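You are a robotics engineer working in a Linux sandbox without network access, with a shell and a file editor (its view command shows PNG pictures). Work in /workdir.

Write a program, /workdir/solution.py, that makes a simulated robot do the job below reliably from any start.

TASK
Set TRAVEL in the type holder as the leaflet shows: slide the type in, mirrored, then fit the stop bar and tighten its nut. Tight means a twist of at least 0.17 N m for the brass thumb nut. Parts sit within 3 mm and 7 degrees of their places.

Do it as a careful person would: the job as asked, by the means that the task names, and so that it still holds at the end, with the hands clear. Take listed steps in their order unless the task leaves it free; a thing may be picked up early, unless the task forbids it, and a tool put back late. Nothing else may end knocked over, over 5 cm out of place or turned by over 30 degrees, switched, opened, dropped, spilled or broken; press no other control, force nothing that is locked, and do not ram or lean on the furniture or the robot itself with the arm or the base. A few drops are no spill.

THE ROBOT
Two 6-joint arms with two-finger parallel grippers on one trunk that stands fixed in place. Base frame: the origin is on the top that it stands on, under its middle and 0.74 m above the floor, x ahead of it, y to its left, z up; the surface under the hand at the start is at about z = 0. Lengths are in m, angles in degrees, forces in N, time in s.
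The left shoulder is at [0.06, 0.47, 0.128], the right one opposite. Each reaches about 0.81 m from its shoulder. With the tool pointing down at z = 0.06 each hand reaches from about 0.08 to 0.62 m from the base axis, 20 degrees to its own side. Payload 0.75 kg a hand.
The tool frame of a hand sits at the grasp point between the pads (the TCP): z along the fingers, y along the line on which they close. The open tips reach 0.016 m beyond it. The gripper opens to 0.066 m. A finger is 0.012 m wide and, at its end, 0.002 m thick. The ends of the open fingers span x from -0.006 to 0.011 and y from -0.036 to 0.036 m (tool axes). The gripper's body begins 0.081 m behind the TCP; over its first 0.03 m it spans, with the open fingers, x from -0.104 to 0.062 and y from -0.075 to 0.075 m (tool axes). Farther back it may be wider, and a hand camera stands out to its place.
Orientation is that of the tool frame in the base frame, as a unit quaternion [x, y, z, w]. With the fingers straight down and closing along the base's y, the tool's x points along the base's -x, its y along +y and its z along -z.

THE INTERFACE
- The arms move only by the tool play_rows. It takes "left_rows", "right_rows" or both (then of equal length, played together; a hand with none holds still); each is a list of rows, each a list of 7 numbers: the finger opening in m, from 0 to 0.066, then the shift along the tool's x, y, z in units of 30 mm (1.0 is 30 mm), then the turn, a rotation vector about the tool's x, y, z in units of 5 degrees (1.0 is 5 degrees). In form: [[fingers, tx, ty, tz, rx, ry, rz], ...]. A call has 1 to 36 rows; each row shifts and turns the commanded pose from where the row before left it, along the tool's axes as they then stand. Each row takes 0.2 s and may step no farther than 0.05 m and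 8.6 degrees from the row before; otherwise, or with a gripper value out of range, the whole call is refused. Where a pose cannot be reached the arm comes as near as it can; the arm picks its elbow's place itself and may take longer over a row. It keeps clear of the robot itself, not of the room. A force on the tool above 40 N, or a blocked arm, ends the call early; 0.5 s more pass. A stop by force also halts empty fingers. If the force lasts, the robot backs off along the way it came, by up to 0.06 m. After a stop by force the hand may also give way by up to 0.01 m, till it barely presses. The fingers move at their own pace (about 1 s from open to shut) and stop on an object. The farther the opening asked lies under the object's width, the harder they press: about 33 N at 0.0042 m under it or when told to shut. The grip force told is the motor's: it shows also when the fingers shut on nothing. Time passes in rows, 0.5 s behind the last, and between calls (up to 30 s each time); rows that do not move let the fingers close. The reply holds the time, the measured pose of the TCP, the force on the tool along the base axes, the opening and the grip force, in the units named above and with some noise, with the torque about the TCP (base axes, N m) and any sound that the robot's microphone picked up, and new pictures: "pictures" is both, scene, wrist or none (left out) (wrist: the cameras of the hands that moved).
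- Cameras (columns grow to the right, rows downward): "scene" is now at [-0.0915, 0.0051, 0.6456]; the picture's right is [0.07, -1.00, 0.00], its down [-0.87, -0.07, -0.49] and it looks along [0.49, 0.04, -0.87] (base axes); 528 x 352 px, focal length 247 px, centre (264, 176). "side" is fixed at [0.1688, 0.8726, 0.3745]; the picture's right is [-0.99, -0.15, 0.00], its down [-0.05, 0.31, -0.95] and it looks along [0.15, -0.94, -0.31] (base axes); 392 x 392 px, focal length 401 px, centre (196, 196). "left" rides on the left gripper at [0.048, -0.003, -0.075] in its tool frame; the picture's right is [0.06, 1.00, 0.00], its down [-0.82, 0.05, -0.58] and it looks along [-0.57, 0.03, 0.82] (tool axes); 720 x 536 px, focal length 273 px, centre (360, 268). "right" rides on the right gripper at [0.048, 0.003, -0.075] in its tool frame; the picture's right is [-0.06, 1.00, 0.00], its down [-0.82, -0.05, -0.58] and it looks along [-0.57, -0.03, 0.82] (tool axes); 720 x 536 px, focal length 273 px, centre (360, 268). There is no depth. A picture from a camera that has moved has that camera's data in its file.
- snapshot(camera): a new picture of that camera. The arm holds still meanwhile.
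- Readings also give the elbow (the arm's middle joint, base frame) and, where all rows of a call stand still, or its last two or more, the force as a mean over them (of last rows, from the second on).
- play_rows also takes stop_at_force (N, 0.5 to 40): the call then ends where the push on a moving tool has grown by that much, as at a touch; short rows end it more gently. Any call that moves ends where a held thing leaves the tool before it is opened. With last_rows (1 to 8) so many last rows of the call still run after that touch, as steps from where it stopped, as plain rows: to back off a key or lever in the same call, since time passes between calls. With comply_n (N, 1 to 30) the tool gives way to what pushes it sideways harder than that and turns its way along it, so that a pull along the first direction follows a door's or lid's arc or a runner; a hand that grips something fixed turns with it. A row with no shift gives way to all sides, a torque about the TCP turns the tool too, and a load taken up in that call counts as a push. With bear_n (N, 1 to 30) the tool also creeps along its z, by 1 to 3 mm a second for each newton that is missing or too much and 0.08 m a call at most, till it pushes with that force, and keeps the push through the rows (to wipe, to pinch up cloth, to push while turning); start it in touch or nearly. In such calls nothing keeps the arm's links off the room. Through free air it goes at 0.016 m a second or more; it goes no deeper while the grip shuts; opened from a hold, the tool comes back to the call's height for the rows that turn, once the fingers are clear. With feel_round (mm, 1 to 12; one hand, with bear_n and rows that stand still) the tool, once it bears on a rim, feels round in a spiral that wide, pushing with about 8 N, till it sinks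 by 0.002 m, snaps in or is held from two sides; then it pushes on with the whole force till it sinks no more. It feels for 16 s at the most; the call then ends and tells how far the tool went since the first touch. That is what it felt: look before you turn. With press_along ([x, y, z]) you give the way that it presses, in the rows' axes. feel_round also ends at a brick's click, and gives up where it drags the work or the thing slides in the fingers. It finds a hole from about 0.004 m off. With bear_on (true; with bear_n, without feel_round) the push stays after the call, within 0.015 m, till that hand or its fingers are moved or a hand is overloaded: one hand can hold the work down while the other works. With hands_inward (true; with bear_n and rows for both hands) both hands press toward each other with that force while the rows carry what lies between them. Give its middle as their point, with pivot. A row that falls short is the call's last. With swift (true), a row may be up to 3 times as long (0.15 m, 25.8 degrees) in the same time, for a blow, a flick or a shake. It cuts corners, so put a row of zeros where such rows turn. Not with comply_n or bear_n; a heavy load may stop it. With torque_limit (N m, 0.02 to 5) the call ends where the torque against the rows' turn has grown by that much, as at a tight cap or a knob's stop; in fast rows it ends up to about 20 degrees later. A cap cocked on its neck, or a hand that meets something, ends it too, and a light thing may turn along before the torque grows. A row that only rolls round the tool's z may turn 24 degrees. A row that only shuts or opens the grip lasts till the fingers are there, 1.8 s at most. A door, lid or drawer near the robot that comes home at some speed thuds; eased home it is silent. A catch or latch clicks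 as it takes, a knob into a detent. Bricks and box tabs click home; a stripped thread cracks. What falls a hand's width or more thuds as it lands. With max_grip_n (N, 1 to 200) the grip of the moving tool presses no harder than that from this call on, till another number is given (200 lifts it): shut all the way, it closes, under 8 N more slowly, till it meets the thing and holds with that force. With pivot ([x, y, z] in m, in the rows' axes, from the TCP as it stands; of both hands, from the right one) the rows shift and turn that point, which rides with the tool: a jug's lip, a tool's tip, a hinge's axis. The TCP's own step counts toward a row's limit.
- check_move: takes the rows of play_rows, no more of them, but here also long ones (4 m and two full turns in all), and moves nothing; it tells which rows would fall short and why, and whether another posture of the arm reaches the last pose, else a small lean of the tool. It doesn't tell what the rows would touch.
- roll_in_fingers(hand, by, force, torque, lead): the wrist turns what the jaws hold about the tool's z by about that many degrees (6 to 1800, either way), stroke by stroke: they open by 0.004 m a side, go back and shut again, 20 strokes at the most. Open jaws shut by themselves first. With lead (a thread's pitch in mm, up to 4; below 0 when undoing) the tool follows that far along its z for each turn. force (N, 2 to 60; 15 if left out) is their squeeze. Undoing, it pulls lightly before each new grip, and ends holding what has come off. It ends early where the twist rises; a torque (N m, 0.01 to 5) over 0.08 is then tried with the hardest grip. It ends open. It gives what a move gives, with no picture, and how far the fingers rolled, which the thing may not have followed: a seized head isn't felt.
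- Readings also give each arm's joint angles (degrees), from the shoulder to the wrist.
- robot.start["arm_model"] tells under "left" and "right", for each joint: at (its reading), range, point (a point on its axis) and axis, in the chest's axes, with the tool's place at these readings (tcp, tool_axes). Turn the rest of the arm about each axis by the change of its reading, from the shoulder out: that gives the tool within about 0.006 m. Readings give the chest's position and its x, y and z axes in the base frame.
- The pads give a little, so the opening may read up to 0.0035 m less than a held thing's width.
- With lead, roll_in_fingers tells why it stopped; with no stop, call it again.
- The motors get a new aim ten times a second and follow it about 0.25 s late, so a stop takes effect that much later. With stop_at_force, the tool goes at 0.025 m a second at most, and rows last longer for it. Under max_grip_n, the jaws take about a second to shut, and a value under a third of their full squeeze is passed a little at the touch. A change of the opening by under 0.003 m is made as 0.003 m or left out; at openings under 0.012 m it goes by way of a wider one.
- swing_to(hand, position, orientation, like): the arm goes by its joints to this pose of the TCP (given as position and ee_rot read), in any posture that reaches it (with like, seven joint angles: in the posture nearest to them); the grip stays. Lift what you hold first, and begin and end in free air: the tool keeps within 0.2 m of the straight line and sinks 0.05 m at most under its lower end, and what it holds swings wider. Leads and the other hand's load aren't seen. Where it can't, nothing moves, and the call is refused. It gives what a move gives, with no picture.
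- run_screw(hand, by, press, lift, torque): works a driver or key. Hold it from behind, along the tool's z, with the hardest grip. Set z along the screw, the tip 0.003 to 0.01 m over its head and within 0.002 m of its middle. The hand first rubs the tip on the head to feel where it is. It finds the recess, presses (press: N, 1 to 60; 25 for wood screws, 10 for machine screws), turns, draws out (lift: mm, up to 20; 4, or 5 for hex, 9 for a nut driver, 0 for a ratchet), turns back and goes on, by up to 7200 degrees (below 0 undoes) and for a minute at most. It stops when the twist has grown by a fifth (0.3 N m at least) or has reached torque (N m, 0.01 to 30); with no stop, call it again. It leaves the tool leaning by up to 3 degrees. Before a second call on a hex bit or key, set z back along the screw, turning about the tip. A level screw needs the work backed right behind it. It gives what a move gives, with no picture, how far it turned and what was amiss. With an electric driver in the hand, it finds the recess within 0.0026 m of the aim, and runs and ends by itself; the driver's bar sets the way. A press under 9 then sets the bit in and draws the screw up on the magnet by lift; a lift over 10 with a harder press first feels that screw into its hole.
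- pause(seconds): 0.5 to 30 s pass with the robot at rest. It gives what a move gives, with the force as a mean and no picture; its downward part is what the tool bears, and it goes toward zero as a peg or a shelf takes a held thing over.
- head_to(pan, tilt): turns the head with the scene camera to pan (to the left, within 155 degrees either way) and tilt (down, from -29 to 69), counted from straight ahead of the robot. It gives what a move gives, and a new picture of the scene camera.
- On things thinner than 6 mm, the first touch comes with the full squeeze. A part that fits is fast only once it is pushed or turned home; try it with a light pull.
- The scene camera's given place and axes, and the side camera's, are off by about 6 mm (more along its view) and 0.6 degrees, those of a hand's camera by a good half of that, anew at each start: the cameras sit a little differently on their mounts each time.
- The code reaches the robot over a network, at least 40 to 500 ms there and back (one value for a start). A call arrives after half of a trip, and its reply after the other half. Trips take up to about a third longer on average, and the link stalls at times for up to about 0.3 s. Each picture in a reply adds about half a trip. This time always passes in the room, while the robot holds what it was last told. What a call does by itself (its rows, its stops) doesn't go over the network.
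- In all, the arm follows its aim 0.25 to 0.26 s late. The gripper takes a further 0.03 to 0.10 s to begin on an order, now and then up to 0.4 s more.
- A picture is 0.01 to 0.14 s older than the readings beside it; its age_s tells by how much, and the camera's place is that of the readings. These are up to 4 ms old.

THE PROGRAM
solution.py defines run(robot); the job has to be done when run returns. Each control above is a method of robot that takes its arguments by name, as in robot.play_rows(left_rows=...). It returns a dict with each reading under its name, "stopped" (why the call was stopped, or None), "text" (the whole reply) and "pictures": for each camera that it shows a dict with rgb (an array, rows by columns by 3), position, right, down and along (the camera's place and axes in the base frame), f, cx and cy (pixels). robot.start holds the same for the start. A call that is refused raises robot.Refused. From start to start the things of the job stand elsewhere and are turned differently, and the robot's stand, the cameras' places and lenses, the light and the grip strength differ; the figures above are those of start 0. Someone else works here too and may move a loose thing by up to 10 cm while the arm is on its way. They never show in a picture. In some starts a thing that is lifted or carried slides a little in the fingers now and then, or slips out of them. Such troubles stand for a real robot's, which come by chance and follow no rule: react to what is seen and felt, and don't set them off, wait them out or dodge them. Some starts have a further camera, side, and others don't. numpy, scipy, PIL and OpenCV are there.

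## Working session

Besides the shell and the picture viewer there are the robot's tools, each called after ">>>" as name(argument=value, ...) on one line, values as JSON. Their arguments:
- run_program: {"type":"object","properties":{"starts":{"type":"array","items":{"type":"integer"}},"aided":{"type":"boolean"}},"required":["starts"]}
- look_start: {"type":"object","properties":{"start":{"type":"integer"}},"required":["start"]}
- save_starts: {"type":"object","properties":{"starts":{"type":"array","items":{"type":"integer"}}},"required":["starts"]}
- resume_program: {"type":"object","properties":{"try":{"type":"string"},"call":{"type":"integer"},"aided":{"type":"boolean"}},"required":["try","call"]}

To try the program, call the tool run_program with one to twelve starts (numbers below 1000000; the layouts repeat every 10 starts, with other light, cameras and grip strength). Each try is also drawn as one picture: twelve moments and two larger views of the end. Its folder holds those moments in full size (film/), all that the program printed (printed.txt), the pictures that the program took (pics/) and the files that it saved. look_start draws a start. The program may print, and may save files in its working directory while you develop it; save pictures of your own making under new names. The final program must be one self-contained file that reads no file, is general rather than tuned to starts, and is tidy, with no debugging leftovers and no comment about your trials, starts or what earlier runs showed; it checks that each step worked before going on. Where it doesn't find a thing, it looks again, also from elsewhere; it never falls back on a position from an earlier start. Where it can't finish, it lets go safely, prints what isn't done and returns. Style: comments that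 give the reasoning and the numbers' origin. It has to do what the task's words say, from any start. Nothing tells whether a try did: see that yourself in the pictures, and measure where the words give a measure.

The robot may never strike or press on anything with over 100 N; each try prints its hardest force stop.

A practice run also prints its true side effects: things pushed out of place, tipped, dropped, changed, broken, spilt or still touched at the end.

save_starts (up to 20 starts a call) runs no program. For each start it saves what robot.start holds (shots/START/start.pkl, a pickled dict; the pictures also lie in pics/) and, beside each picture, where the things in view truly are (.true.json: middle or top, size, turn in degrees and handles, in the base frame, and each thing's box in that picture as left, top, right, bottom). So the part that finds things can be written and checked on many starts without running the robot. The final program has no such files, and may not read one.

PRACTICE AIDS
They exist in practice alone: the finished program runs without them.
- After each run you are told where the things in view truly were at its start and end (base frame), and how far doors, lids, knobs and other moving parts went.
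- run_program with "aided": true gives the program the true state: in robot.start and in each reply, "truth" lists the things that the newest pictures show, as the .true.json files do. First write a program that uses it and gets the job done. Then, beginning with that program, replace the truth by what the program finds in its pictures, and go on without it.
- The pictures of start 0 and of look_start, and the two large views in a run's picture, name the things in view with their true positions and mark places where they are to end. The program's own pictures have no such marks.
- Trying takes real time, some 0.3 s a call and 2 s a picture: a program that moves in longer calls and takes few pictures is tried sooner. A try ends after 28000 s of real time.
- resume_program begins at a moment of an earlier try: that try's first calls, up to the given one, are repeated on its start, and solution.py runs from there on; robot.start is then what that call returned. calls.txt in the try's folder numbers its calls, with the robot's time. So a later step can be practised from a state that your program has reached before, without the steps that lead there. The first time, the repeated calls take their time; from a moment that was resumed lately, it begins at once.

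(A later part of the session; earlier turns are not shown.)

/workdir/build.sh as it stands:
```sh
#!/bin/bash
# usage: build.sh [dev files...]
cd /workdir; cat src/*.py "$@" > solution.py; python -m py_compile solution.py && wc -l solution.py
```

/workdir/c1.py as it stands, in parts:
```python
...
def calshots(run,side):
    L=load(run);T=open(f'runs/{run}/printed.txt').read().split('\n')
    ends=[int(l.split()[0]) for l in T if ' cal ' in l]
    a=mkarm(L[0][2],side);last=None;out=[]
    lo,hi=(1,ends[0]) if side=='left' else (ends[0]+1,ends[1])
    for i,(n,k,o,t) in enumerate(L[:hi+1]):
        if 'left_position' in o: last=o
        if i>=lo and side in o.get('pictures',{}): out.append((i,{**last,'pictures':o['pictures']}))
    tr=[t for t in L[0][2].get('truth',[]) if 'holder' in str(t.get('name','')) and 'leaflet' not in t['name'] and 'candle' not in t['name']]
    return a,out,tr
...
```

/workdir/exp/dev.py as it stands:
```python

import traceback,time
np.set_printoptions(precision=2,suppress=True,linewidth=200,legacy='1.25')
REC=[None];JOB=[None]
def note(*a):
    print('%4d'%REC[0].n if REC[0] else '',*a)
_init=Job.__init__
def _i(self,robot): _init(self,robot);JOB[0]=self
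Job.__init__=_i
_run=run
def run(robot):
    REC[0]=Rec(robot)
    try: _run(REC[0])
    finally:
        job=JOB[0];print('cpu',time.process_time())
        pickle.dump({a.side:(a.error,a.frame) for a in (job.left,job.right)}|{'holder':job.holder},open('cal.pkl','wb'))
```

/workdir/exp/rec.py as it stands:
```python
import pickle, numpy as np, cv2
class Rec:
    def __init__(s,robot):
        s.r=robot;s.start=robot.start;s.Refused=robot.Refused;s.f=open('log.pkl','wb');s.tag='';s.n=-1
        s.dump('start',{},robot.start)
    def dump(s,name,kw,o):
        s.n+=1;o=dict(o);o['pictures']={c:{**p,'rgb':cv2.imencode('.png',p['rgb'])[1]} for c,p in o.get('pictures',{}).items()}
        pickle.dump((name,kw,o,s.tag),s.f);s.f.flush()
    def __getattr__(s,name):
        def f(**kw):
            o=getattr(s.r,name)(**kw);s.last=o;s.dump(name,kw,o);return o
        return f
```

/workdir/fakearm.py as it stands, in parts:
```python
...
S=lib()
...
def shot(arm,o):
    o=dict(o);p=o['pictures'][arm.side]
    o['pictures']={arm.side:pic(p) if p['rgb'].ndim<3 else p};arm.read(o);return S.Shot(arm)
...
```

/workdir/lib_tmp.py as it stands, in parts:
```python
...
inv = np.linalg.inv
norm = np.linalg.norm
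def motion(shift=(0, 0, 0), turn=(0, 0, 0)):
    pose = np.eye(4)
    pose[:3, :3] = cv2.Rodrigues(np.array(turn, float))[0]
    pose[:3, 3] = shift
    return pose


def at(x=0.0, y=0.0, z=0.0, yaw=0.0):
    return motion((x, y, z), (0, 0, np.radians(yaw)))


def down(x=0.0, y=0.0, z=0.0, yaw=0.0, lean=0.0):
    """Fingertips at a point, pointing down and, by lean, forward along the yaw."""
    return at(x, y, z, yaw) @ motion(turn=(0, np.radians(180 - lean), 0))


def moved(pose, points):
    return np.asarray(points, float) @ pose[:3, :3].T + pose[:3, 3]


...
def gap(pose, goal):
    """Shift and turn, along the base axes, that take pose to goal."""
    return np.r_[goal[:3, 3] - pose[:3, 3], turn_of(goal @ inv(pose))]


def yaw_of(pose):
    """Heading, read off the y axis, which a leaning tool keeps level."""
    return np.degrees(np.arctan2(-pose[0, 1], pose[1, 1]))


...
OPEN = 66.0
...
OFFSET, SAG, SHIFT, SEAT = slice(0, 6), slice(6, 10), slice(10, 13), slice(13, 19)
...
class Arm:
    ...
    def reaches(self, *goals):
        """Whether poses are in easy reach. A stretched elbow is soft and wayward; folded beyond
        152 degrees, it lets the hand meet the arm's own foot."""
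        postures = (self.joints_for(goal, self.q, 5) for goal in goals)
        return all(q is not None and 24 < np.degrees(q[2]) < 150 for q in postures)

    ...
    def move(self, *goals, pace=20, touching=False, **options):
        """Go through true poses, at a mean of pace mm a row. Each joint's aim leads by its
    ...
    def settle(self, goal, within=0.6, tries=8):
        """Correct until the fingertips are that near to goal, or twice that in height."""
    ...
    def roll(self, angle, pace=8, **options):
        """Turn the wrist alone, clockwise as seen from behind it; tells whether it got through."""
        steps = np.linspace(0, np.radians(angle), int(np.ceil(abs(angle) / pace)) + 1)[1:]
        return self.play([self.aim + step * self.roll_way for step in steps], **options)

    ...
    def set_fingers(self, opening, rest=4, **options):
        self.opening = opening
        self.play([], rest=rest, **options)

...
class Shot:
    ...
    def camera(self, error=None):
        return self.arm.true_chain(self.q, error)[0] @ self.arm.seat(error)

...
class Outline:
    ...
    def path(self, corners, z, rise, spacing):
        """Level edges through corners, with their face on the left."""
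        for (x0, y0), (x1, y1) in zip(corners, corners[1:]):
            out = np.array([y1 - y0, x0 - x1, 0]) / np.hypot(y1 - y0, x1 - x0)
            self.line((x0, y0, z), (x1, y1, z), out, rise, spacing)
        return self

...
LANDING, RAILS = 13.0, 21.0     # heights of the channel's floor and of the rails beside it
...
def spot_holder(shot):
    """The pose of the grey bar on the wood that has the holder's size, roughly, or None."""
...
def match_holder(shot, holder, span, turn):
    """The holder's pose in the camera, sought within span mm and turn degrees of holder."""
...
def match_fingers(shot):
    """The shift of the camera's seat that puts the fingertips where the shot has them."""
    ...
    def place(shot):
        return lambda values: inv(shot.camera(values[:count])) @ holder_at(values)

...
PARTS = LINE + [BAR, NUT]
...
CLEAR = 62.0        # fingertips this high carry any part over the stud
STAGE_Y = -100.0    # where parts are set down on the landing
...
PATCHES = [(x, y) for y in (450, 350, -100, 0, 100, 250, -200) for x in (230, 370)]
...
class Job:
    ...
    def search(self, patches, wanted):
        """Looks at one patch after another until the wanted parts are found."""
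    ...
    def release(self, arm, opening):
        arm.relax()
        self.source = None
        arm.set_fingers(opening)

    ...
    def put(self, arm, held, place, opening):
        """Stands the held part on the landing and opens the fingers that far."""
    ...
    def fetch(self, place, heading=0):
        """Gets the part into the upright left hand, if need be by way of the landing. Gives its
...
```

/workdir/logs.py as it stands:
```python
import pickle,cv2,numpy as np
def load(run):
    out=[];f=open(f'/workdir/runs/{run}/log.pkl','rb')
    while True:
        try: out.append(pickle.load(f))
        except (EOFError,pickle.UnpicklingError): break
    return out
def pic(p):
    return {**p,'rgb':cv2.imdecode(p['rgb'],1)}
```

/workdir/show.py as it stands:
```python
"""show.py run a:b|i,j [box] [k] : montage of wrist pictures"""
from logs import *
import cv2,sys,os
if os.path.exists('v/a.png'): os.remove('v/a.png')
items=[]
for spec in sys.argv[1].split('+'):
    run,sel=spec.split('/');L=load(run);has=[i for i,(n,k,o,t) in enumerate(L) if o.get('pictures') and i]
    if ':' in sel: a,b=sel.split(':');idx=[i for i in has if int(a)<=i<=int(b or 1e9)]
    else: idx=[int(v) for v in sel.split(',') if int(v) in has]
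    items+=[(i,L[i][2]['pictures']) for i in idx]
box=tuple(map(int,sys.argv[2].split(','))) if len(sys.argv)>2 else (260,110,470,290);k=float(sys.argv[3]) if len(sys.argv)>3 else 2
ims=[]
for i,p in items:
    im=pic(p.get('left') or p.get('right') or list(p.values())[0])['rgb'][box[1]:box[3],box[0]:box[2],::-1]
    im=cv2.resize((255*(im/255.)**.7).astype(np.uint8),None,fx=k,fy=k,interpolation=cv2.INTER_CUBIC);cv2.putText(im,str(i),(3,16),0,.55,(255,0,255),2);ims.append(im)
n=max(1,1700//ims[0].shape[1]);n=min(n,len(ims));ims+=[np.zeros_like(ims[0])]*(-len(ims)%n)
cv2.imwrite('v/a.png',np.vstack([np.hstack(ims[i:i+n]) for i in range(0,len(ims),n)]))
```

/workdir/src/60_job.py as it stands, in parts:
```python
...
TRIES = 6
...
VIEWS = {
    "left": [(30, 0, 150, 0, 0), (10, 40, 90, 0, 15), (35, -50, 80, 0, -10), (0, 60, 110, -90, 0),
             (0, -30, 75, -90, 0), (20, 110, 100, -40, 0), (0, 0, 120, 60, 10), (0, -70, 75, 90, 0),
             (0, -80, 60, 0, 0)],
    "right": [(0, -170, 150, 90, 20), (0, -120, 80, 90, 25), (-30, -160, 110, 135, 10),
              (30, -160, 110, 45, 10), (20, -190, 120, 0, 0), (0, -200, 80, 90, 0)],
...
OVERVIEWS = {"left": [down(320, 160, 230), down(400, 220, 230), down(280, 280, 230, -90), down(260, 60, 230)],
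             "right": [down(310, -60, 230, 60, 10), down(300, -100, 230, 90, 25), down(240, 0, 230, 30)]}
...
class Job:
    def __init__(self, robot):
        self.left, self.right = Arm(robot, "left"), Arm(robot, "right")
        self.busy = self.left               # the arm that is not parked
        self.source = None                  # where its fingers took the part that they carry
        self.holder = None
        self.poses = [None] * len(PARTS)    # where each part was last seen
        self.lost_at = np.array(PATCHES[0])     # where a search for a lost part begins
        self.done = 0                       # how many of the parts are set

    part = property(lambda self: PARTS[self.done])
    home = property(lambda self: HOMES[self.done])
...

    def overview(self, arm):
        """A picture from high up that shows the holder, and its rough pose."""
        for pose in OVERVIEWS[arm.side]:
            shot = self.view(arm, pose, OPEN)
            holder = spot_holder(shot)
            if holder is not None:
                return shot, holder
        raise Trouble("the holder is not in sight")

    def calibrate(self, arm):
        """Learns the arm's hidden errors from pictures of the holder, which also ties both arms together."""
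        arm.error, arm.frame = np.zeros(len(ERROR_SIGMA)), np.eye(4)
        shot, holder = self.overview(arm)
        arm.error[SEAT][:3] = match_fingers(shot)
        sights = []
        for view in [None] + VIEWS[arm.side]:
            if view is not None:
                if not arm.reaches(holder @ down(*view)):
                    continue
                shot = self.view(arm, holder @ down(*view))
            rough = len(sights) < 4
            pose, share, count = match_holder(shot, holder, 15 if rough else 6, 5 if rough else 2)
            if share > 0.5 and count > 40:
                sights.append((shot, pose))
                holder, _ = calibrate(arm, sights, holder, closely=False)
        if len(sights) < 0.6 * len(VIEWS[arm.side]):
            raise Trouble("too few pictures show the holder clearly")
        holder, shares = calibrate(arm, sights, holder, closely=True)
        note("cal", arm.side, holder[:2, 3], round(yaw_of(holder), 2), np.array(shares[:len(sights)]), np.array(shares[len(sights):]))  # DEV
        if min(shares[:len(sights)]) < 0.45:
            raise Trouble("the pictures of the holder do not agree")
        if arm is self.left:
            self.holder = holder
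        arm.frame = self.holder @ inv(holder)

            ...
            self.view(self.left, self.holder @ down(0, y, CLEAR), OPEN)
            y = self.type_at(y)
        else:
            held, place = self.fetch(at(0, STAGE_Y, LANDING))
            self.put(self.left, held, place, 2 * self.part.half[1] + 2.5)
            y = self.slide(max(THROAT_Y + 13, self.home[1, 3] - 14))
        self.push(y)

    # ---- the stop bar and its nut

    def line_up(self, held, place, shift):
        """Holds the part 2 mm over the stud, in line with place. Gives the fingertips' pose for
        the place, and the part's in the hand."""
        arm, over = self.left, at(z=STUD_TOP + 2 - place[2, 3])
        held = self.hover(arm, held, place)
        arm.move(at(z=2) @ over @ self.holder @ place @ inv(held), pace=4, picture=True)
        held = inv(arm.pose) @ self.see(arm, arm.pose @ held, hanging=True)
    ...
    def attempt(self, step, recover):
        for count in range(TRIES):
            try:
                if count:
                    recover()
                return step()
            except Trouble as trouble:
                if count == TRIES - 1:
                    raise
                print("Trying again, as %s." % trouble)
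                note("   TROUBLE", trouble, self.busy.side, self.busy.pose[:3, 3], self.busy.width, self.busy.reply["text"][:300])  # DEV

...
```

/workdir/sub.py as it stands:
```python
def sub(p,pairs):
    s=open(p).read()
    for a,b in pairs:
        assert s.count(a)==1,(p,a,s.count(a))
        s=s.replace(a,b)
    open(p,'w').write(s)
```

View /workdir/v/a.png

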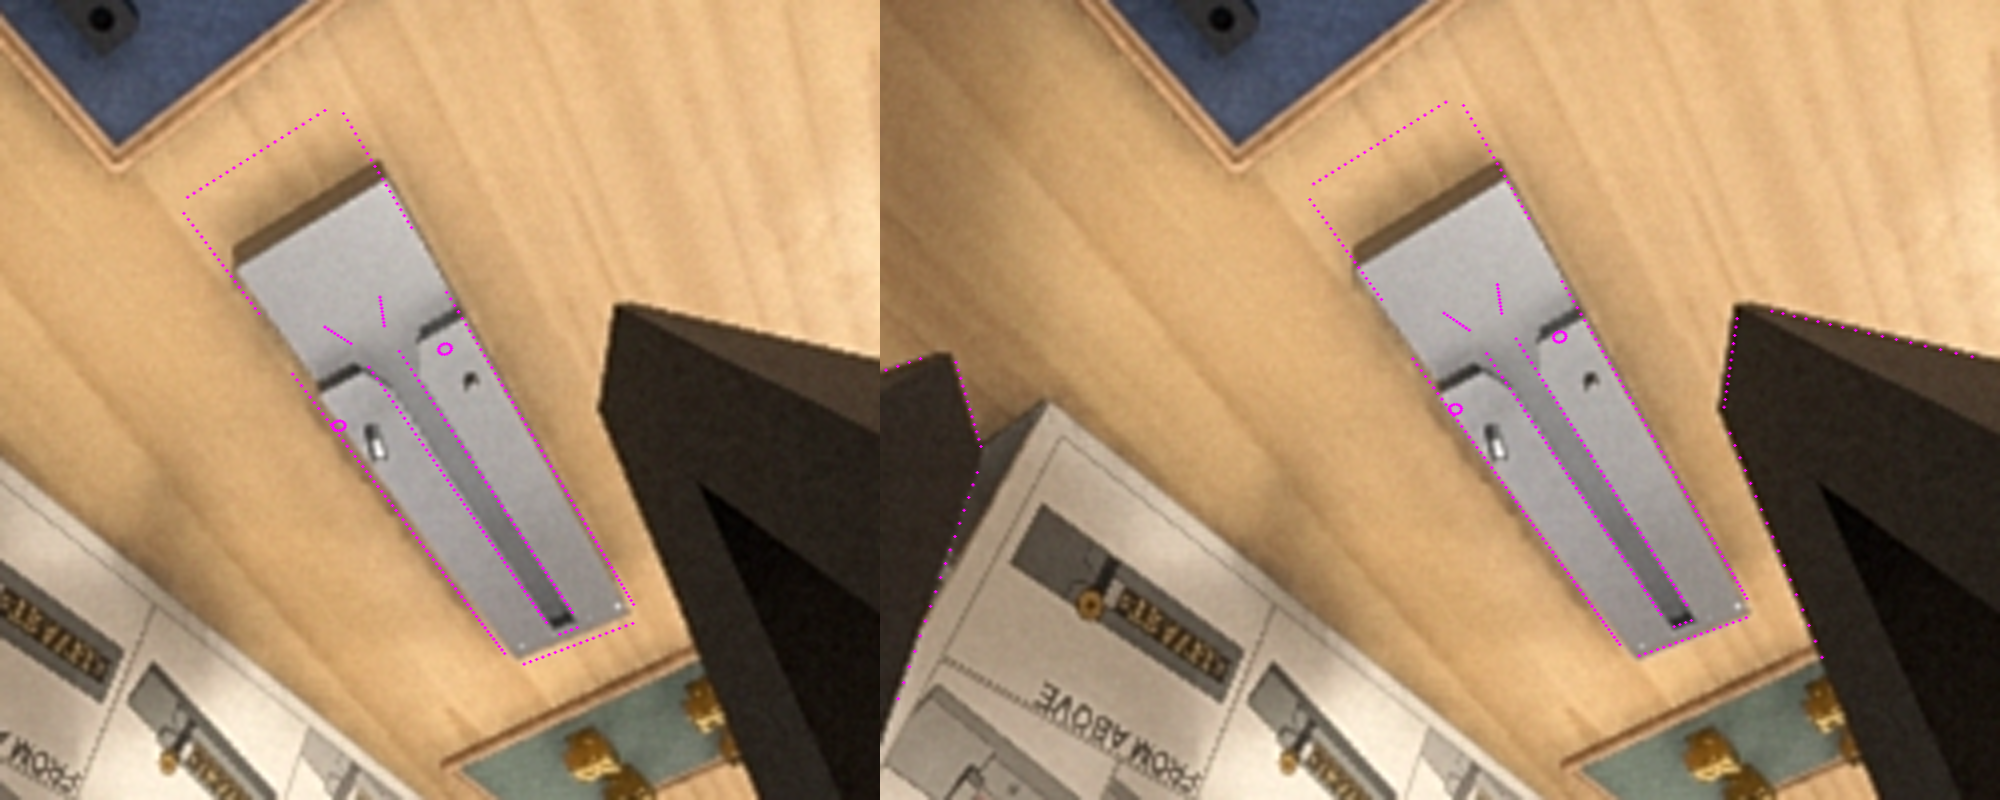

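```bash
cd /workdir && grep -h " cal " runs/0{19,20,21,22}*/printed.txt | cut -c1-170; cat > c2.py <<'E'
from c1 import *
from scipy.spatial.transform import Rotation
import os
for d in sorted(glob.glob('runs/02[02]_*')+glob.glob('runs/019_*')):
    run=os.path.basename(d)
    T=[l for l in open(d+'/printed.txt') if ' cal left' in l]
    v=T[0].replace('[',' ').replace(']',' ').split();HL=S.at(float(v[3]),float(v[4]),0,float(v[5]))
    a,out,tr=calshots(run,'right')
    for i,o in out:
        sh=shot(a,o);H=S.spot_holder(sh)
        if H is not None: break
    a.error[S.SEAT][:3]=S.match_fingers(sh)
    p0,s0,c0=S.match_holder(sh,H,15,5)
    eye=sh.camera()[:3,3]
    turn=Rotation.align_vectors([H[:3,3]-eye],[HL[:3,3]-eye])[0].as_rotvec()
    H2=S.motion(eye,turn)@S.motion(-eye)@HL
    p1,s1,c1=S.match_holder(sh,H2,15,5)
    print(run,i,H[:2,3]-HL[:2,3],round(S.yaw_of(H)-S.yaw_of(HL),1),np.degrees(turn),round(s0,2),round(s1,2),np.linalg.norm(p0[:3,3]).round(),np.linalg.norm(p1[:3,3]).round(),np.linalg.norm(HL[:3,3]-eye).round())
E
python c2.py
```

```text
  11 cal left [328.95 137.24] 0.46 [0.89 0.94 0.85 0.88 0.78 0.84 0.94 0.98 0.87 0.92] [1.   1.   1.   1.   1.   1.   0.99 1.   1.   1.  ]
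  19 cal right [334.65 128.94] -0.18 [0.94 0.95 0.94 0.99 0.89 0.91 0.93] [0.98 1.   1.   0.97 0.97 1.   1.  ]
  11 cal left [321.7  177.89] -0.73 [0.87 0.91 0.79 0.9  0.75 0.74 0.92 0.93 0.91 0.94] [0.98 1.   1.   1.   1.   1.   0.99 1.   1.   1.  ]
  19 cal right [330.56 187.54] 0.49 [0.94 0.94 0.93 1.   0.85 0.89 0.93] [1.   1.   1.   1.   0.96 0.69 1.  ]
  11 cal left [322.53 177.52] -0.6 [0.92 0.92 0.79 0.88 0.75 0.79 0.93 0.96 0.9  0.92] [1.   1.   1.   1.   1.   1.   0.99 1.   1.   1.  ]
  19 cal right [321.86 184.78] 0.1 [0.93 0.9  0.9  1.   0.91 0.88 0.89] [1.   1.   1.   0.99 0.97 0.76 0.9 ]
  11 cal left [339.52 138.94] 1.09 [0.91 0.91 0.8  0.81 0.76 0.81 0.93 0.93 0.77 0.9 ] [1.   1.   1.   1.   1.   1.   0.99 1.   1.   1.  ]
  19 cal right [338.58 127.05] -0.86 [0.94 0.94 0.94 0.86 0.88 0.91 0.92] [1.   1.   1.   1.   0.97 0.82 1.  ]
  11 cal left [322.44 177.99] -0.73 [0.9  0.91 0.78 0.91 0.74 0.81 0.97 0.94 0.93 0.91] [0.98 1.   1.   1.   1.   1.   0.98 1.   1.   1.  ]
  19 cal right [330.78 188.3 ] 0.5 [0.93 0.94 0.93 1.   0.89 0.9  0.92] [1.   1.   1.   1.   0.98 0.69 1.  ]
  11 cal left [339.91 138.82] 1.01 [0.92 0.91 0.78 0.8  0.77 0.79 0.93 0.92 0.8  0.92] [1.   1.   1.   1.   1.   1.   0.98 1.   1.   1.  ]
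  19 cal right [339.84 128.36] -0.61 [0.93 0.93 0.93 0.91 0.89 0.91 0.92] [1.   1.   1.   1.   0.96 0.82 1.  ]
  11 cal left [333.51 126.95] -0.77 [0.95 0.96 0.83 0.86 0.8  0.84 0.8  0.95 0.93 0.92] [1.   1.   1.   1.   1.   1.   0.99 1.   1.   1.  ]
  19 cal right [336.84 128.08] -0.32 [0.95 0.94 0.93 0.92 0.93 0.92 0.93] [1.   1.   1.   1.   0.99 1.   1.  ]
  11 cal left [328.14 184.62] 0.29 [0.97 0.95 0.83 0.92 0.76 0.81 0.97 0.96 0.95 0.91] [1.   1.   1.   1.   1.   1.   0.98 1.   1.   1.  ]
  19 cal right [316.9  187.73] 0.41 [0.95 0.95 0.93 0.83 0.86 0.91 0.93] [0.98 1.   1.   1.   0.97 1.   1.  ]
  11 cal left [328.41 132.57] -0.05 [0.95 0.94 0.82 0.89 0.75 0.83 0.95 0.96 0.87 0.9 ] [1. 1. 1. 1. 1. 1. 1. 1. 1. 1.]
  19 cal right [333.86 137.37] 0.49 [0.94 0.93 0.92 0.89 0.88 0.9  0.9 ] [0.99 1.   1.   0.99 0.98 1.   1.  ]
  11 cal left [340.81 185.24] 0.37 [0.91 0.91 0.8  0.9  0.77 0.79 0.97 0.97 0.87 0.93] [1. 1. 1. 1. 1. 1. 1. 1. 1. 1.]
  20 cal right [332.46 179.22] -0.67 [0.95 0.96 0.94 0.99 0.87 0.91 0.93] [0.94 1.   1.   1.   0.96 0.78 0.99]
  11 cal left [321.51 178.27] -0.64 [0.95 0.9  0.83 0.93 0.77 0.85 0.94 0.93 0.88 0.93] [1. 1. 1. 1. 1. 1. 1. 1. 1. 1.]
  19 cal right [331.24 187.19] 0.57 [0.94 0.93 0.93 0.98 0.87 0.9  0.93] [1.   1.   1.   0.98 0.98 0.77 1.  ]
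  11 cal left [340.28 186.13] 0.4 [0.94 0.93 0.77 0.91 0.77 0.83 0.97 0.97 0.85 0.92] [0.98 1.   1.   1.   1.   1.   0.99 1.   1.   1.  ]
  20 cal right [332.   180.08] -0.33 [0.93 0.94 0.93 0.96 0.89 0.92 0.92] [0.96 1.   1.   1.   0.97 0.78 1.  ]
  11 cal left [330.33 137.12] 0.52 [0.91 0.91 0.81 0.87 0.74 0.75 0.89 0.92 0.91 0.89] [1.   1.   1.   1.   1.   1.   0.99 1.   1.   1.  ]
  19 cal right [337.31 129.14] -0.37 [0.94 0.91 0.93 0.91 0.88 0.9  0.92] [0.99 1.   1.   0.99 0.98 1.   1.  ]
  11 cal left [322.41 176.66] -0.81 [0.93 0.91 0.81 0.87 0.76 0.78 0.91 0.95 0.87 0.9 ] [0.99 1.   1.   1.   1.   1.   1.   1.   1.   1.  ]
  19 cal right [321.82 184.96] 0.41 [0.93 0.93 0.91 0.9  0.9  0.9  0.92] [1.   1.   1.   1.   1.   0.79 0.94]
  11 cal left [321.74 178.95] -0.73 [0.83 0.77 0.79 0.8  0.74 0.72 0.91 0.88 0.79 0.89] [1.   1.   1.   1.   1.   1.   0.99 1.   1.   1.  ]
  20 cal right [314.9  189.33] 0.69 [0.94 0.94 0.93 0.91 0.86 0.9  0.91] [0.91 1.   1.   0.93 0.99 1.   0.94]
  11 cal left [340.38 138.72] 0.96 [0.95 0.93 0.77 0.86 0.77 0.8  0.94 0.96 0.86 0.9 ] [1.   1.   1.   1.   1.   1.   0.99 1.   1.   1.  ]
  19 cal right [339.42 126.98] -0.77 [0.92 0.94 0.92 0.95 0.88 0.9  0.9 ] [0.97 1.   1.   0.97 0.97 0.72 1.  ]
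  11 cal left [333.62 126.37] -0.89 [0.87 0.85 0.79 0.8  0.71 0.74 0.87 0.91 0.79 0.86] [1.   1.   1.   1.   1.   1.   0.98 1.   1.   1.  ]
  19 cal right [337.79 128.63] -0.44 [0.93 0.94 0.94 0.94 0.91 0.91 0.93] [1.   1.   1.   0.99 1.   1.   1.  ]
  11 cal left [327.4  186.24] 0.48 [0.91 0.91 0.8  0.83 0.75 0.78 0.93 0.96 0.86 0.87] [1.   1.   1.   1.   1.   1.   0.99 1.   1.   1.  ]
  19 cal right [316.48 188.55] 0.6 [0.92 0.9  0.89 0.86 0.89 0.91 0.9 ] [0.99 1.   1.   1.   0.98 1.   1.  ]
  11 cal left [324.72 178.06] -0.57 [0.94 0.93 0.82 0.87 0.78 0.8  0.89 0.97 0.87 0.89] [1. 1. 1. 1. 1. 1. 1. 1. 1. 1.]
  19 cal right [317.78 140.97] 5.28 [0.73 0.63 0.52 0.52] [0.21 0.22 0.21 0.32]
  11 cal left [328.14 132.82] -0.04 [0.93 0.94 0.82 0.88 0.74 0.84 0.94 0.97 0.86 0.91] [1. 1. 1. 1. 1. 1. 1. 1. 1. 1.]
  19 cal right [332.12 136.61] 0.76 [0.94 0.93 0.93 0.9  0.88 0.9  0.91] [0.99 1.   1.   1.   0.98 1.   0.99]
019_start0 13 [-10.95 -22.24] -0.5 [-2.61  1.29  0.62] 0.95 0.95 384.0 384.0 393.0
019_start1 13 [ 11.3  -17.89] 0.7 [-1.83 -1.16 -1.3 ] 0.94 0.94 424.0 424.0 422.0
019_start2 14 [4.47 3.48] 0.6 [ 0.43 -0.56 -0.57] 0.91 0.91 326.0 326.0 322.0
019_start4 13 [-12.52 -11.94] -4.1 [-1.34  1.4   0.86] 0.93 0.94 397.0 397.0 403.0
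020_start1 13 [ 13.56 -17.99] 0.7 [-1.84 -1.38 -1.51] 0.93 0.93 425.0 425.0 423.0
020_start4 13 [-12.91 -11.82] -4.0 [-1.32  1.44  0.9 ] 0.93 0.93 397.0 397.0 404.0
020_start5 13 [-12.51   3.05] 0.8 [0.34 1.41 1.14] 0.95 0.95 395.0 395.0 401.0
020_start6 13 [19.86  2.38] -3.3 [ 0.23 -1.89 -1.74] 0.94 0.94 434.0 434.0 432.0
020_start7 13 [ -4.41 -41.57] 6.1 [-4.97  0.53 -0.41] 0.94 0.94 395.0 396.0 399.0
020_start9 14 [-16.81   1.76] -0.4 [0.13 1.29 1.59] 0.95 0.95 465.0 465.0 473.0
022_start21 13 [ 14.49 -12.27] 0.6 [-1.21 -1.43 -1.47] 0.94 0.94 433.0 433.0 431.0
022_start29 14 [-19.28   6.87] -0.4 [0.51 1.44 1.86] 0.93 0.93 467.0 467.0 475.0
022_start30 13 [ -9.33 -19.12] -0.5 [-2.16  1.05  0.46] 0.94 0.94 397.0 397.0 409.0
022_start32 13 [13.59 16.34] 0.8 [ 1.55 -1.29 -0.99] 0.93 0.93 427.0 427.0 424.0
022_start33 14 [2.26 8.05] 6.7 [ 0.63 -0.18 -0.17] 0.93 0.93 464.0 464.0 461.0
022_start34 13 [-19.38 -14.72] -1.0 [-1.64  2.16  1.39] 0.94 0.94 402.0 402.0 410.0
022_start35 13 [-12.62   3.63] 0.9 [0.41 1.44 1.17] 0.94 0.94 392.0 392.0 395.0
022_start36 13 [20.6  12.76] -3.5 [ 1.15 -1.86 -1.61] 0.92 0.92 439.0 439.0 441.0
022_start38 13 [ 26.28 -48.06] 0.6 [-5.09 -2.79 -3.34] 0.69 0.94 406.0 427.0 422.0
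022_start7 13 [ -4.14 -41.82] 6.0 [-4.99  0.49 -0.42] 0.94 0.94 396.0 397.0 401.0
```

```bash
cd /workdir && python - <<'E'
from sub import sub
sub('src/60_job.py',[
('''    def overview(self, arm):
        """A picture from high up that shows the holder, and its rough pose."""
        for pose in OVERVIEWS[arm.side]:
''','''    def overview(self, arm):
        """A picture from high up that shows the holder, and its rough pose. Every other try
        at a step begins from another place."""
        for pose in np.roll(OVERVIEWS[arm.side], -(self.tries // 2), axis=0):
'''),
('''        self.done = 0                       # how many of the parts are set
''','''        self.done = 0                       # how many of the parts are set
        self.tries = 0                      # how often the present step has failed
'''),
('''        shot, holder = self.overview(arm)
        arm.error[SEAT][:3] = match_fingers(shot)
        sights = []
        for view in [None] + VIEWS[arm.side]:
            if view is not None:
                if not arm.reaches(holder @ down(*view)):
                    continue
                shot = self.view(arm, holder @ down(*view))
            rough = len(sights) < 4
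            pose, share, count = match_holder(shot, holder, 15 if rough else 6, 5 if rough else 2)
            if share > 0.5 and count > 40:
                sights.append((shot, pose))
                holder, _ = calibrate(arm, sights, holder, closely=False)
''','''        shot, holder = self.overview(arm)
        arm.error[SEAT][:3] = match_fingers(shot)
        seeming, sights = holder, []
        if arm is self.right:
            # From so far aside, a tilt of the camera belies the holder's distance, which is known by now.
            eye, holder = shot.camera()[:3, 3], self.holder
            rays = (holder[:3, 3] - eye, seeming[:3, 3] - eye)
            seeming = motion(eye, np.cross(*rays) / np.dot(*rays)) @ motion(-eye) @ holder
        for view in [None] + VIEWS[arm.side]:
            if view is not None:
                if not arm.reaches(holder @ down(*view)):
                    continue
                shot, seeming = self.view(arm, holder @ down(*view)), holder
            rough = len(sights) < 4
            pose, share, count = match_holder(shot, seeming, 15 if rough else 6, 5 if rough else 2)
            if share > 0.55 and count > 40:
                sights.append((shot, pose))
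                holder, _ = calibrate(arm, sights, holder, closely=False)
'''),
('''        if min(shares[:len(sights)]) < 0.45:
''','''        if min(shares) < 0.45 or np.mean(shares) < 0.8:     # a sound fit gives about 0.93
'''),
('''        for count in range(TRIES):
            try:
                if count:
''','''        for self.tries in range(TRIES):
            try:
                if self.tries:
'''),
('if count == TRIES - 1:','if self.tries == TRIES - 1:'),
])
from logs import *
L=load('022_start33')
for i in (0,241,243,250):
    for t in L[i][2].get('truth',[]):
        if 'brass t ' in str(t) or (i==0 and ('spacer' in str(t) or 'stop bar' in str(t) or 'nut' in str(t))): print(i,t)
E
grep -n "TROUBLE" runs/0{19,20,21,22}*/printed.txt | cut -c1-190; ls runs/022_start33
```

```text
0 {'name': 'brass t letter', 'centre': [0.378, 0.441, 0.014], 'size': [0.017, 0.024, 0.021], 'yaw': -107.0, 'tilt': 0, 'foot_top_z': [0.004, 0.025]}
0 {'name': 'blank type spacer', 'centre': [0.176, -0.041, 0.014], 'size': [0.012, 0.024, 0.019], 'yaw': -91.0, 'tilt': 0, 'foot_top_z': [0.004, 0.023]}
0 {'name': 'black stop bar', 'centre': [0.351, -0.019, 0.009], 'size': [0.014, 0.054, 0.01], 'yaw': -1.0, 'tilt': 0, 'foot_top_z': [0.004, 0.014]}
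0 {'name': 'brass thumb nut', 'centre': [0.292, -0.043, 0.012], 'size': [0.025, 0.024, 0.015], 'yaw': 179.0, 'tilt': 0, 'foot_top_z': [0.004, 0.019]}
241 {'name': 'brass t letter', 'centre': [0.32, 0.356, 0.01], 'size': [0.017, 0.024, 0.021], 'yaw': 177.0, 'tilt': 180, 'foot_top_z': [0.0, 0.021]}
243 {'name': 'brass t letter', 'centre': [0.32, 0.356, 0.01], 'size': [0.017, 0.024, 0.021], 'yaw': 177.0, 'tilt': 180, 'foot_top_z': [0.0, 0.021]}
250 {'name': 'brass t letter', 'centre': [0.32, 0.356, 0.01], 'size': [0.017, 0.024, 0.021], 'yaw': 177.0, 'tilt': 180, 'foot_top_z': [0.0, 0.021]}
runs/019_start0/printed.txt:139: 330    TROUBLE the stop bar is not where it should be right [331.11  36.84  61.02] 12.8 time: 649.3
runs/019_start0/printed.txt:175: 381    TROUBLE the right arm was stopped: stopped in row 6 (right hand): the held thing left the tool; the commanded pose is now the measured one right [330.
runs/019_start1/printed.txt:168: 407    TROUBLE the thumb nut is not where it was left [316.05  78.39  62.73] 42.0 time: 803.2
runs/019_start1/printed.txt:178: 412    TROUBLE the holder is not in sight left [259.44  59.53 229.51] 65.9 time: 820.2
runs/019_start1/printed.txt:188: 417    TROUBLE the holder is not in sight left [259.81  61.7  230.94] 65.9 time: 836.7
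runs/019_start1/printed.txt:198: 422    TROUBLE the holder is not in sight left [259.9   59.79 229.19] 65.9 time: 853.2
runs/019_start1/printed.txt:208: 427    TROUBLE the holder is not in sight left [259.94  59.96 229.27] 65.9 time: 869.5
runs/019_start2/printed.txt:154: 373    TROUBLE the thumb nut is not where it was left [316.58  77.96  63.77] 42.0 time: 690.0
runs/019_start4/printed.txt:72: 165    TROUBLE the left hand cannot reach [258. -77.  29.] left [263.37 -78.98  62.14] 38.0 time: 374.6
runs/019_start4/printed.txt:82: 165    TROUBLE the left hand cannot reach [263. -79.  62.] left [263.37 -78.98  62.14] 38.0 time: 374.6
runs/019_start4/printed.txt:92: 165    TROUBLE the left hand cannot reach [263. -79.  62.] left [263.37 -78.98  62.14] 38.0 time: 374.6
runs/019_start4/printed.txt:102: 165    TROUBLE the left hand cannot reach [263. -79.  62.] left [263.37 -78.98  62.14] 38.0 time: 374.6
runs/019_start4/printed.txt:112: 165    TROUBLE the left hand cannot reach [263. -79.  62.] left [263.37 -78.98  62.14] 38.0 time: 374.6
runs/020_start1/printed.txt:163: 382    TROUBLE the left arm was stopped: stopped in row 5 (left hand): the held thing left the tool; the commanded pose is now the measured one left [320.9  
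runs/020_start6/printed.txt:42: 100    TROUBLE the E is not where it should be left [290.88 372.57  28.55] 27.5 time: 236.5
runs/020_start7/printed.txt:56: 128    TROUBLE neither hand reaches the V left [328.7  227.    35.05] 65.9 time: 267.2
runs/020_start7/printed.txt:69: 140    TROUBLE neither hand reaches the V left [229.9  440.26 129.35] 65.9 time: 299.6
runs/020_start7/printed.txt:82: 144    TROUBLE neither hand reaches the V left [229.46 430.9  130.73] 65.9 time: 313.9
runs/020_start7/printed.txt:95: 148    TROUBLE neither hand reaches the V left [229.74 419.65 128.36] 65.9 time: 328.0
runs/020_start7/printed.txt:108: 152    TROUBLE neither hand reaches the V left [232.08 410.59 129.93] 65.9 time: 342.1
runs/020_start9/printed.txt:90: 239    TROUBLE the T is not where it was left [366.94 429.89  61.81] 35.1 time: 430.3
runs/020_start9/printed.txt:204: 527    TROUBLE the thumb nut is not where it should be left [357.89 134.59  41.86] 38.1 time: 1102.2
runs/022_start21/printed.txt:209: 538    TROUBLE the thumb nut is not where it should be left [340.49 135.12  41.26] 38.1 time: 1194.8
runs/022_start30/printed.txt:82: 211    TROUBLE the left arm was stopped: stopped in row 6 (left hand): the held thing left the tool; the commanded pose is now the measured one left [370.25 
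runs/022_start30/printed.txt:158: 363    TROUBLE the left arm was stopped: stopped in row 6 (left hand): the held thing left the tool; the commanded pose is now the measured one left [331.46
runs/022_start30/printed.txt:220: 512    TROUBLE the thumb nut is not where it should be left [349.45  94.06  39.68] 38.4 time: 1119.6
runs/022_start32/printed.txt:32:  67    TROUBLE the left arm was stopped: stopped in row 6 (left hand): the held thing left the tool; the commanded pose is now the measured one left [286.8  
runs/022_start32/printed.txt:122: 251    TROUBLE the T is not where it was left [334.92 424.35  61.26] 34.8 time: 600.8
runs/022_start33/printed.txt:42:  99    TROUBLE the E is not where it should be left [294.94 408.66  29.54] 27.900000000000002 time: 241.8
runs/022_start33/printed.txt:58: 109    TROUBLE the left arm was stopped: stopped in row 6 (left hand): the held thing left the tool; the commanded pose is now the measured one left [322.93 
runs/022_start33/printed.txt:122: 238    TROUBLE the left arm was stopped: stopped in row 10 (left hand): the held thing left the tool; the commanded pose is now the measured one left [344.4
runs/022_start33/printed.txt:134: 266    TROUBLE the T is nowhere to be seen right [ 369.09 -189.7   130.75] 65.9 time: 595.4
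runs/022_start33/printed.txt:146: 296    TROUBLE the T is nowhere to be seen right [ 369.33 -190.29  130.23] 65.9 time: 702.8
runs/022_start33/printed.txt:158: 326    TROUBLE the T is nowhere to be seen right [ 368.79 -189.98  130.35] 65.9 time: 810.6
runs/022_start33/printed.txt:170: 356    TROUBLE the T is nowhere to be seen right [ 370.85 -190.64  130.21] 65.9 time: 917.9
runs/022_start34/printed.txt:199: 513    TROUBLE the thumb nut is not where it should be left [352.23  90.99  40.9 ] 38.1 time: 1221.7
runs/022_start38/printed.txt:43:  98    TROUBLE the E is not where it should be left [287.55 406.16  29.75] 27.900000000000002 time: 236.0
runs/022_start38/printed.txt:156: 336    TROUBLE the stop bar is not where it was left [338.55 -16.08  64.45] 65.8 time: 618.9
runs/022_start38/printed.txt:171: 344    TROUBLE the stop bar is not where it was left [339.34 -11.79  62.72] 65.8 time: 647.4
runs/022_start38/printed.txt:186: 352    TROUBLE the stop bar is not where it was left [339.31 -11.24  61.12] 65.8 time: 675.5
runs/022_start38/printed.txt:201: 360    TROUBLE the stop bar is not where it was left [341.52 -11.42  61.2 ] 65.8 time: 703.9
runs/022_start38/printed.txt:216: 368    TROUBLE the stop bar is not where it was left [340.19 -10.46  62.8 ] 65.8 time: 732.2
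cal.pkl
calls.txt
film
film.png
log.pkl
pics
printed.txt
solution.py
```

```bash
cd /workdir && python show.py 022_start33/241:262 0,0,720,536 0.58
```

```text
(no output)
```

View /workdir/v/a.png

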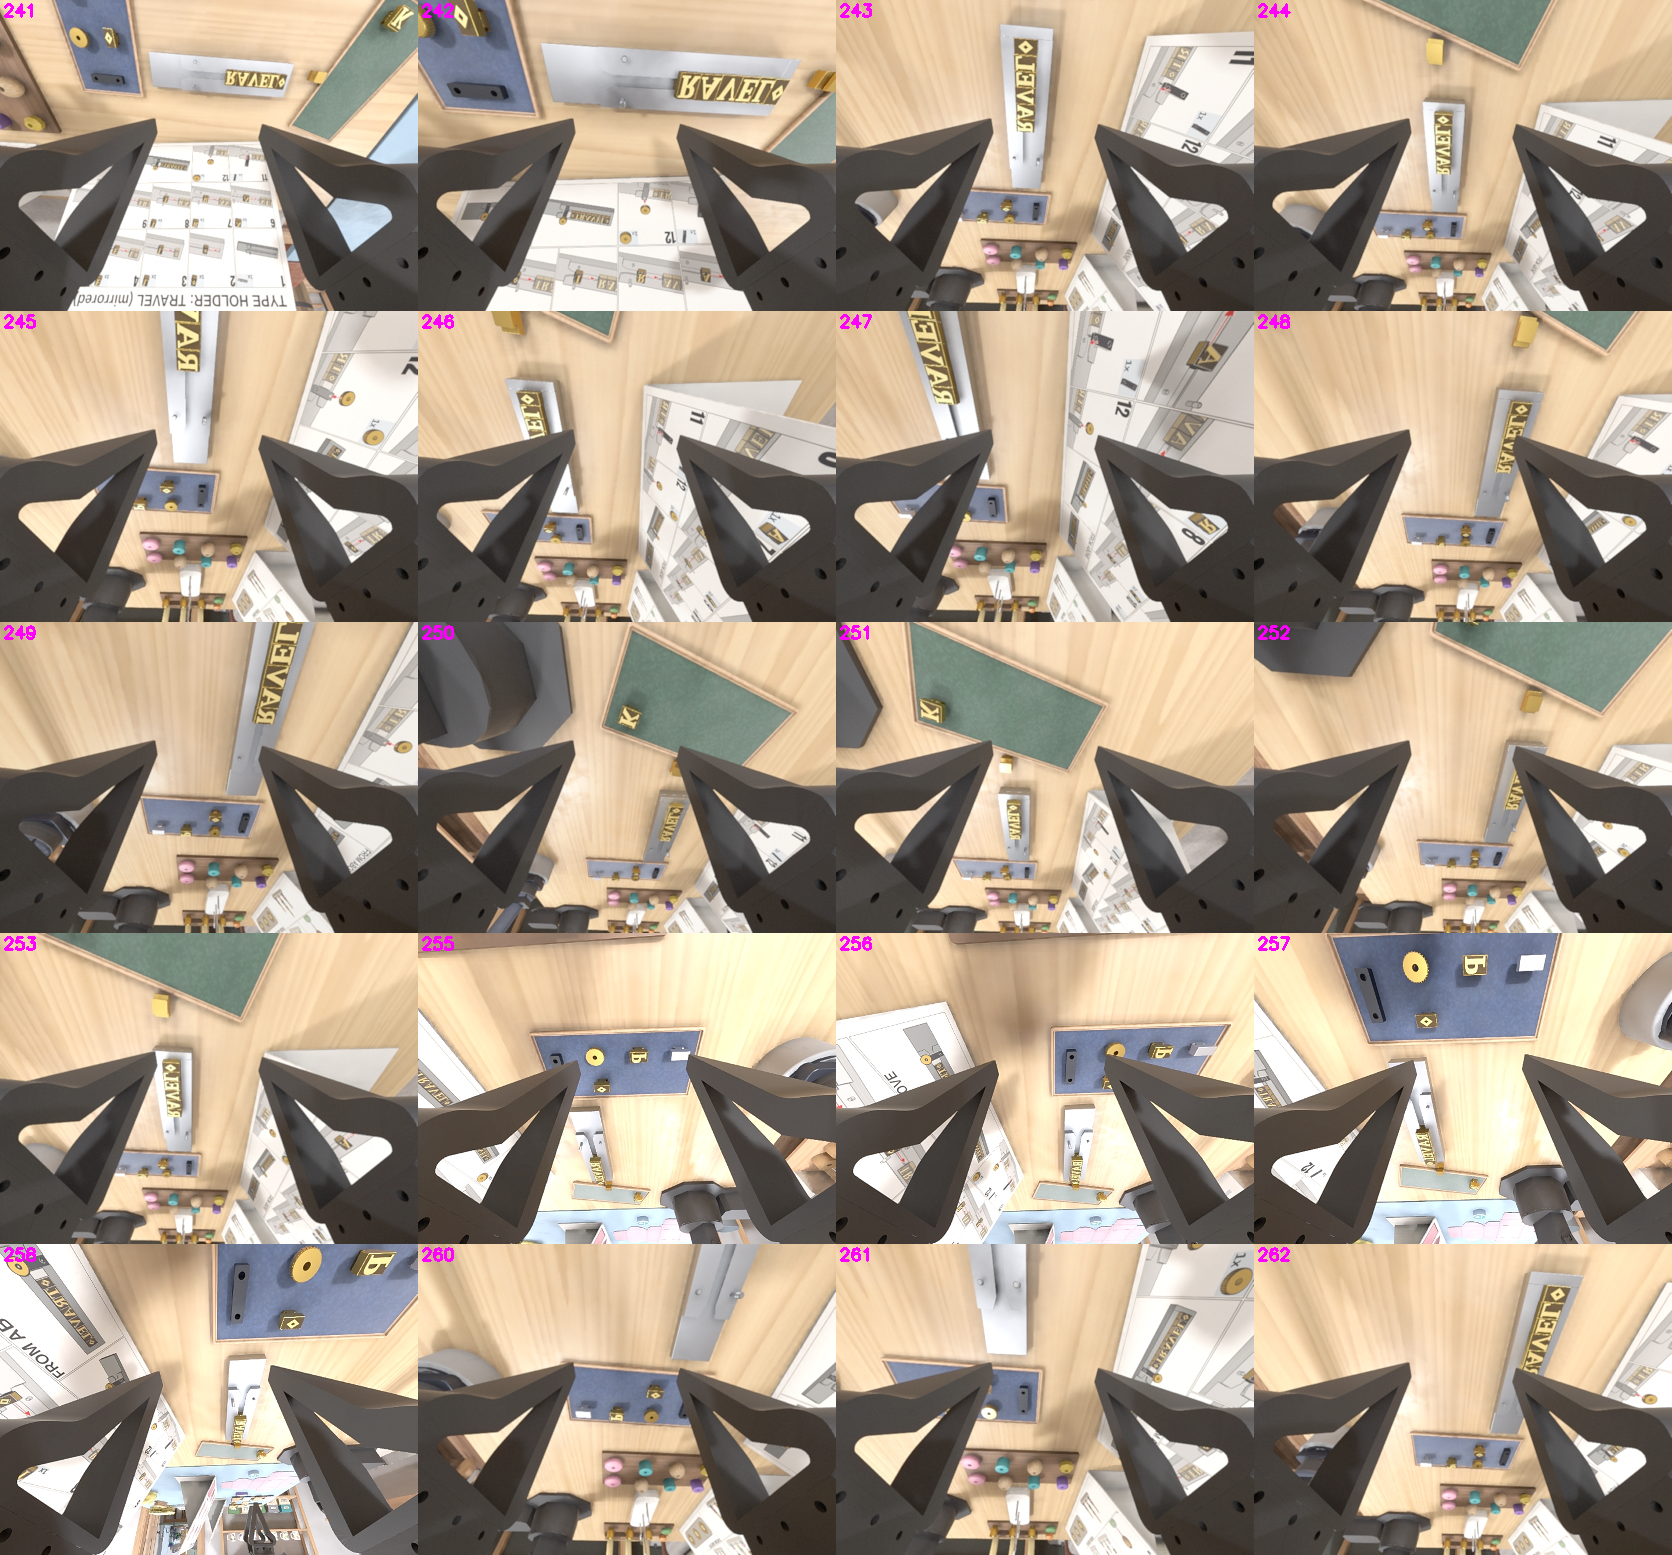

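```bash
cd /workdir && cat > exp/flip.py <<'E'

def blind(job,pose,grip,width):
    arm=job.left
    job.view(arm,at(z=CLEAR-(pose@grip)[2,3])@pose@grip,min(OPEN,width+18))
    arm.move(pose@grip,pace=4);arm.settle(pose@grip,0.9);arm.set_fingers(0,rest=5,max_grip_n=200)
    note('blind width',arm.width,width)
    return inv(arm.pose)@pose
def carry(job,held,goal,box):
    """goal: orientation and xy of the frame; lowest corner 1 mm over goal's z"""
    arm=job.left;hx,hy,top=box
    c=moved(goal,[(x,y,z) for x in(-hx,hx) for y in(-hy,hy) for z in(0,top)])
    goal=at(*(goal[:2,3]-c.mean(0)[:2]),goal[2,3]-c[:,2].min()+1)@goal@inv(held)
    job.view(arm,at(z=CLEAR-goal[2,3])@goal)
    arm.move(at(z=4)@goal,pace=6);arm.settle(at(z=3)@goal,.8);arm.move(goal,pace=2,touching=True)
    note('down',gap(arm.pose,goal)[:3],arm.reply['left_contact_force'],np.degrees(arm.q))
    job.release(arm,min(OPEN,arm.width+14))
def pictures(job,pose,tag):
    REC[0].tag=tag
    for yaw,z,lean in((0,62,0),(-90,50,0),(-170,62,0),(-45,100,0)):
        g=down(*pose[:2,3],z,yaw,lean)
        if job.left.reaches(g): job.view(job.left,g,OPEN);note('pic',tag)
    REC[0].tag=''
def flip(job,pose,box,gy=0):
    """pose: frame of the thing; turns it by 90 about its x; gives the new frame and box"""
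    hx,hy,top=box;stage=job.holder@at(0,STAGE_Y,LANDING,60)
    if norm(gap(pose,stage))>1:
        for yaw in (90,-90):
            g=down(0,gy,top*.5,yaw)
            if job.left.reaches(pose@g,stage@g): break
        carry(job,blind(job,pose,g,2*hx),stage,box)
    held=blind(job,stage,down(0,gy,max(6.5,top*.5),90,-33),2*hx)
    new=job.holder@at(0,STAGE_Y,LANDING,-120)
    carry(job,held,new@motion(turn=(np.radians(80),0,0)),box)
    return new,(hx,top/2,2*hy)
def run(robot):
    REC[0]=Rec(robot);job=Job(REC[0])
    try:
        for arm in (job.left,job.right): job.calibrate(arm)
        job.search(PATCHES,range(len(PARTS)))
        spots=iter([(250,y) for y in (280,235,190,145,100)]+[(200,y) for y in (260,215,170,125)])
        for k,turn,n in ((6,0,1),(2,90,1),(5,0,2),(8,0,1),(9,0,1),(10,0,1),(0,0,2)):
            job.done=k;part=job.part
            held,place=job.fetch(at(0,STAGE_Y,LANDING,60-turn),-30)
            job.put(job.left,held,place,min(OPEN,job.left.width+14))
            pose=job.holder@at(0,STAGE_Y,LANDING,60);box=(*(part.half[::-1] if turn else part.half),part.top)
            for i in range(n):
                pose,box=flip(job,pose,box,-3*i)
                pictures(job,pose,'%s %d %d landing'%(part.name,turn,i))
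            g=down(0,0,box[2]*.5,90);to=at(*next(spots),0,-100+7*k)
            carry(job,blind(job,pose,g,2*box[0]),to,box)
            pictures(job,to,'%s %d %d table'%(part.name,turn,i))
    finally:
        pickle.dump({a.side:(a.error,a.frame) for a in (job.left,job.right)}|{'holder':job.holder},open('cal.pkl','wb'))
E
./build.sh exp/rec.py exp/dev.py exp/flip.py
```

```text
1392 solution.py
```

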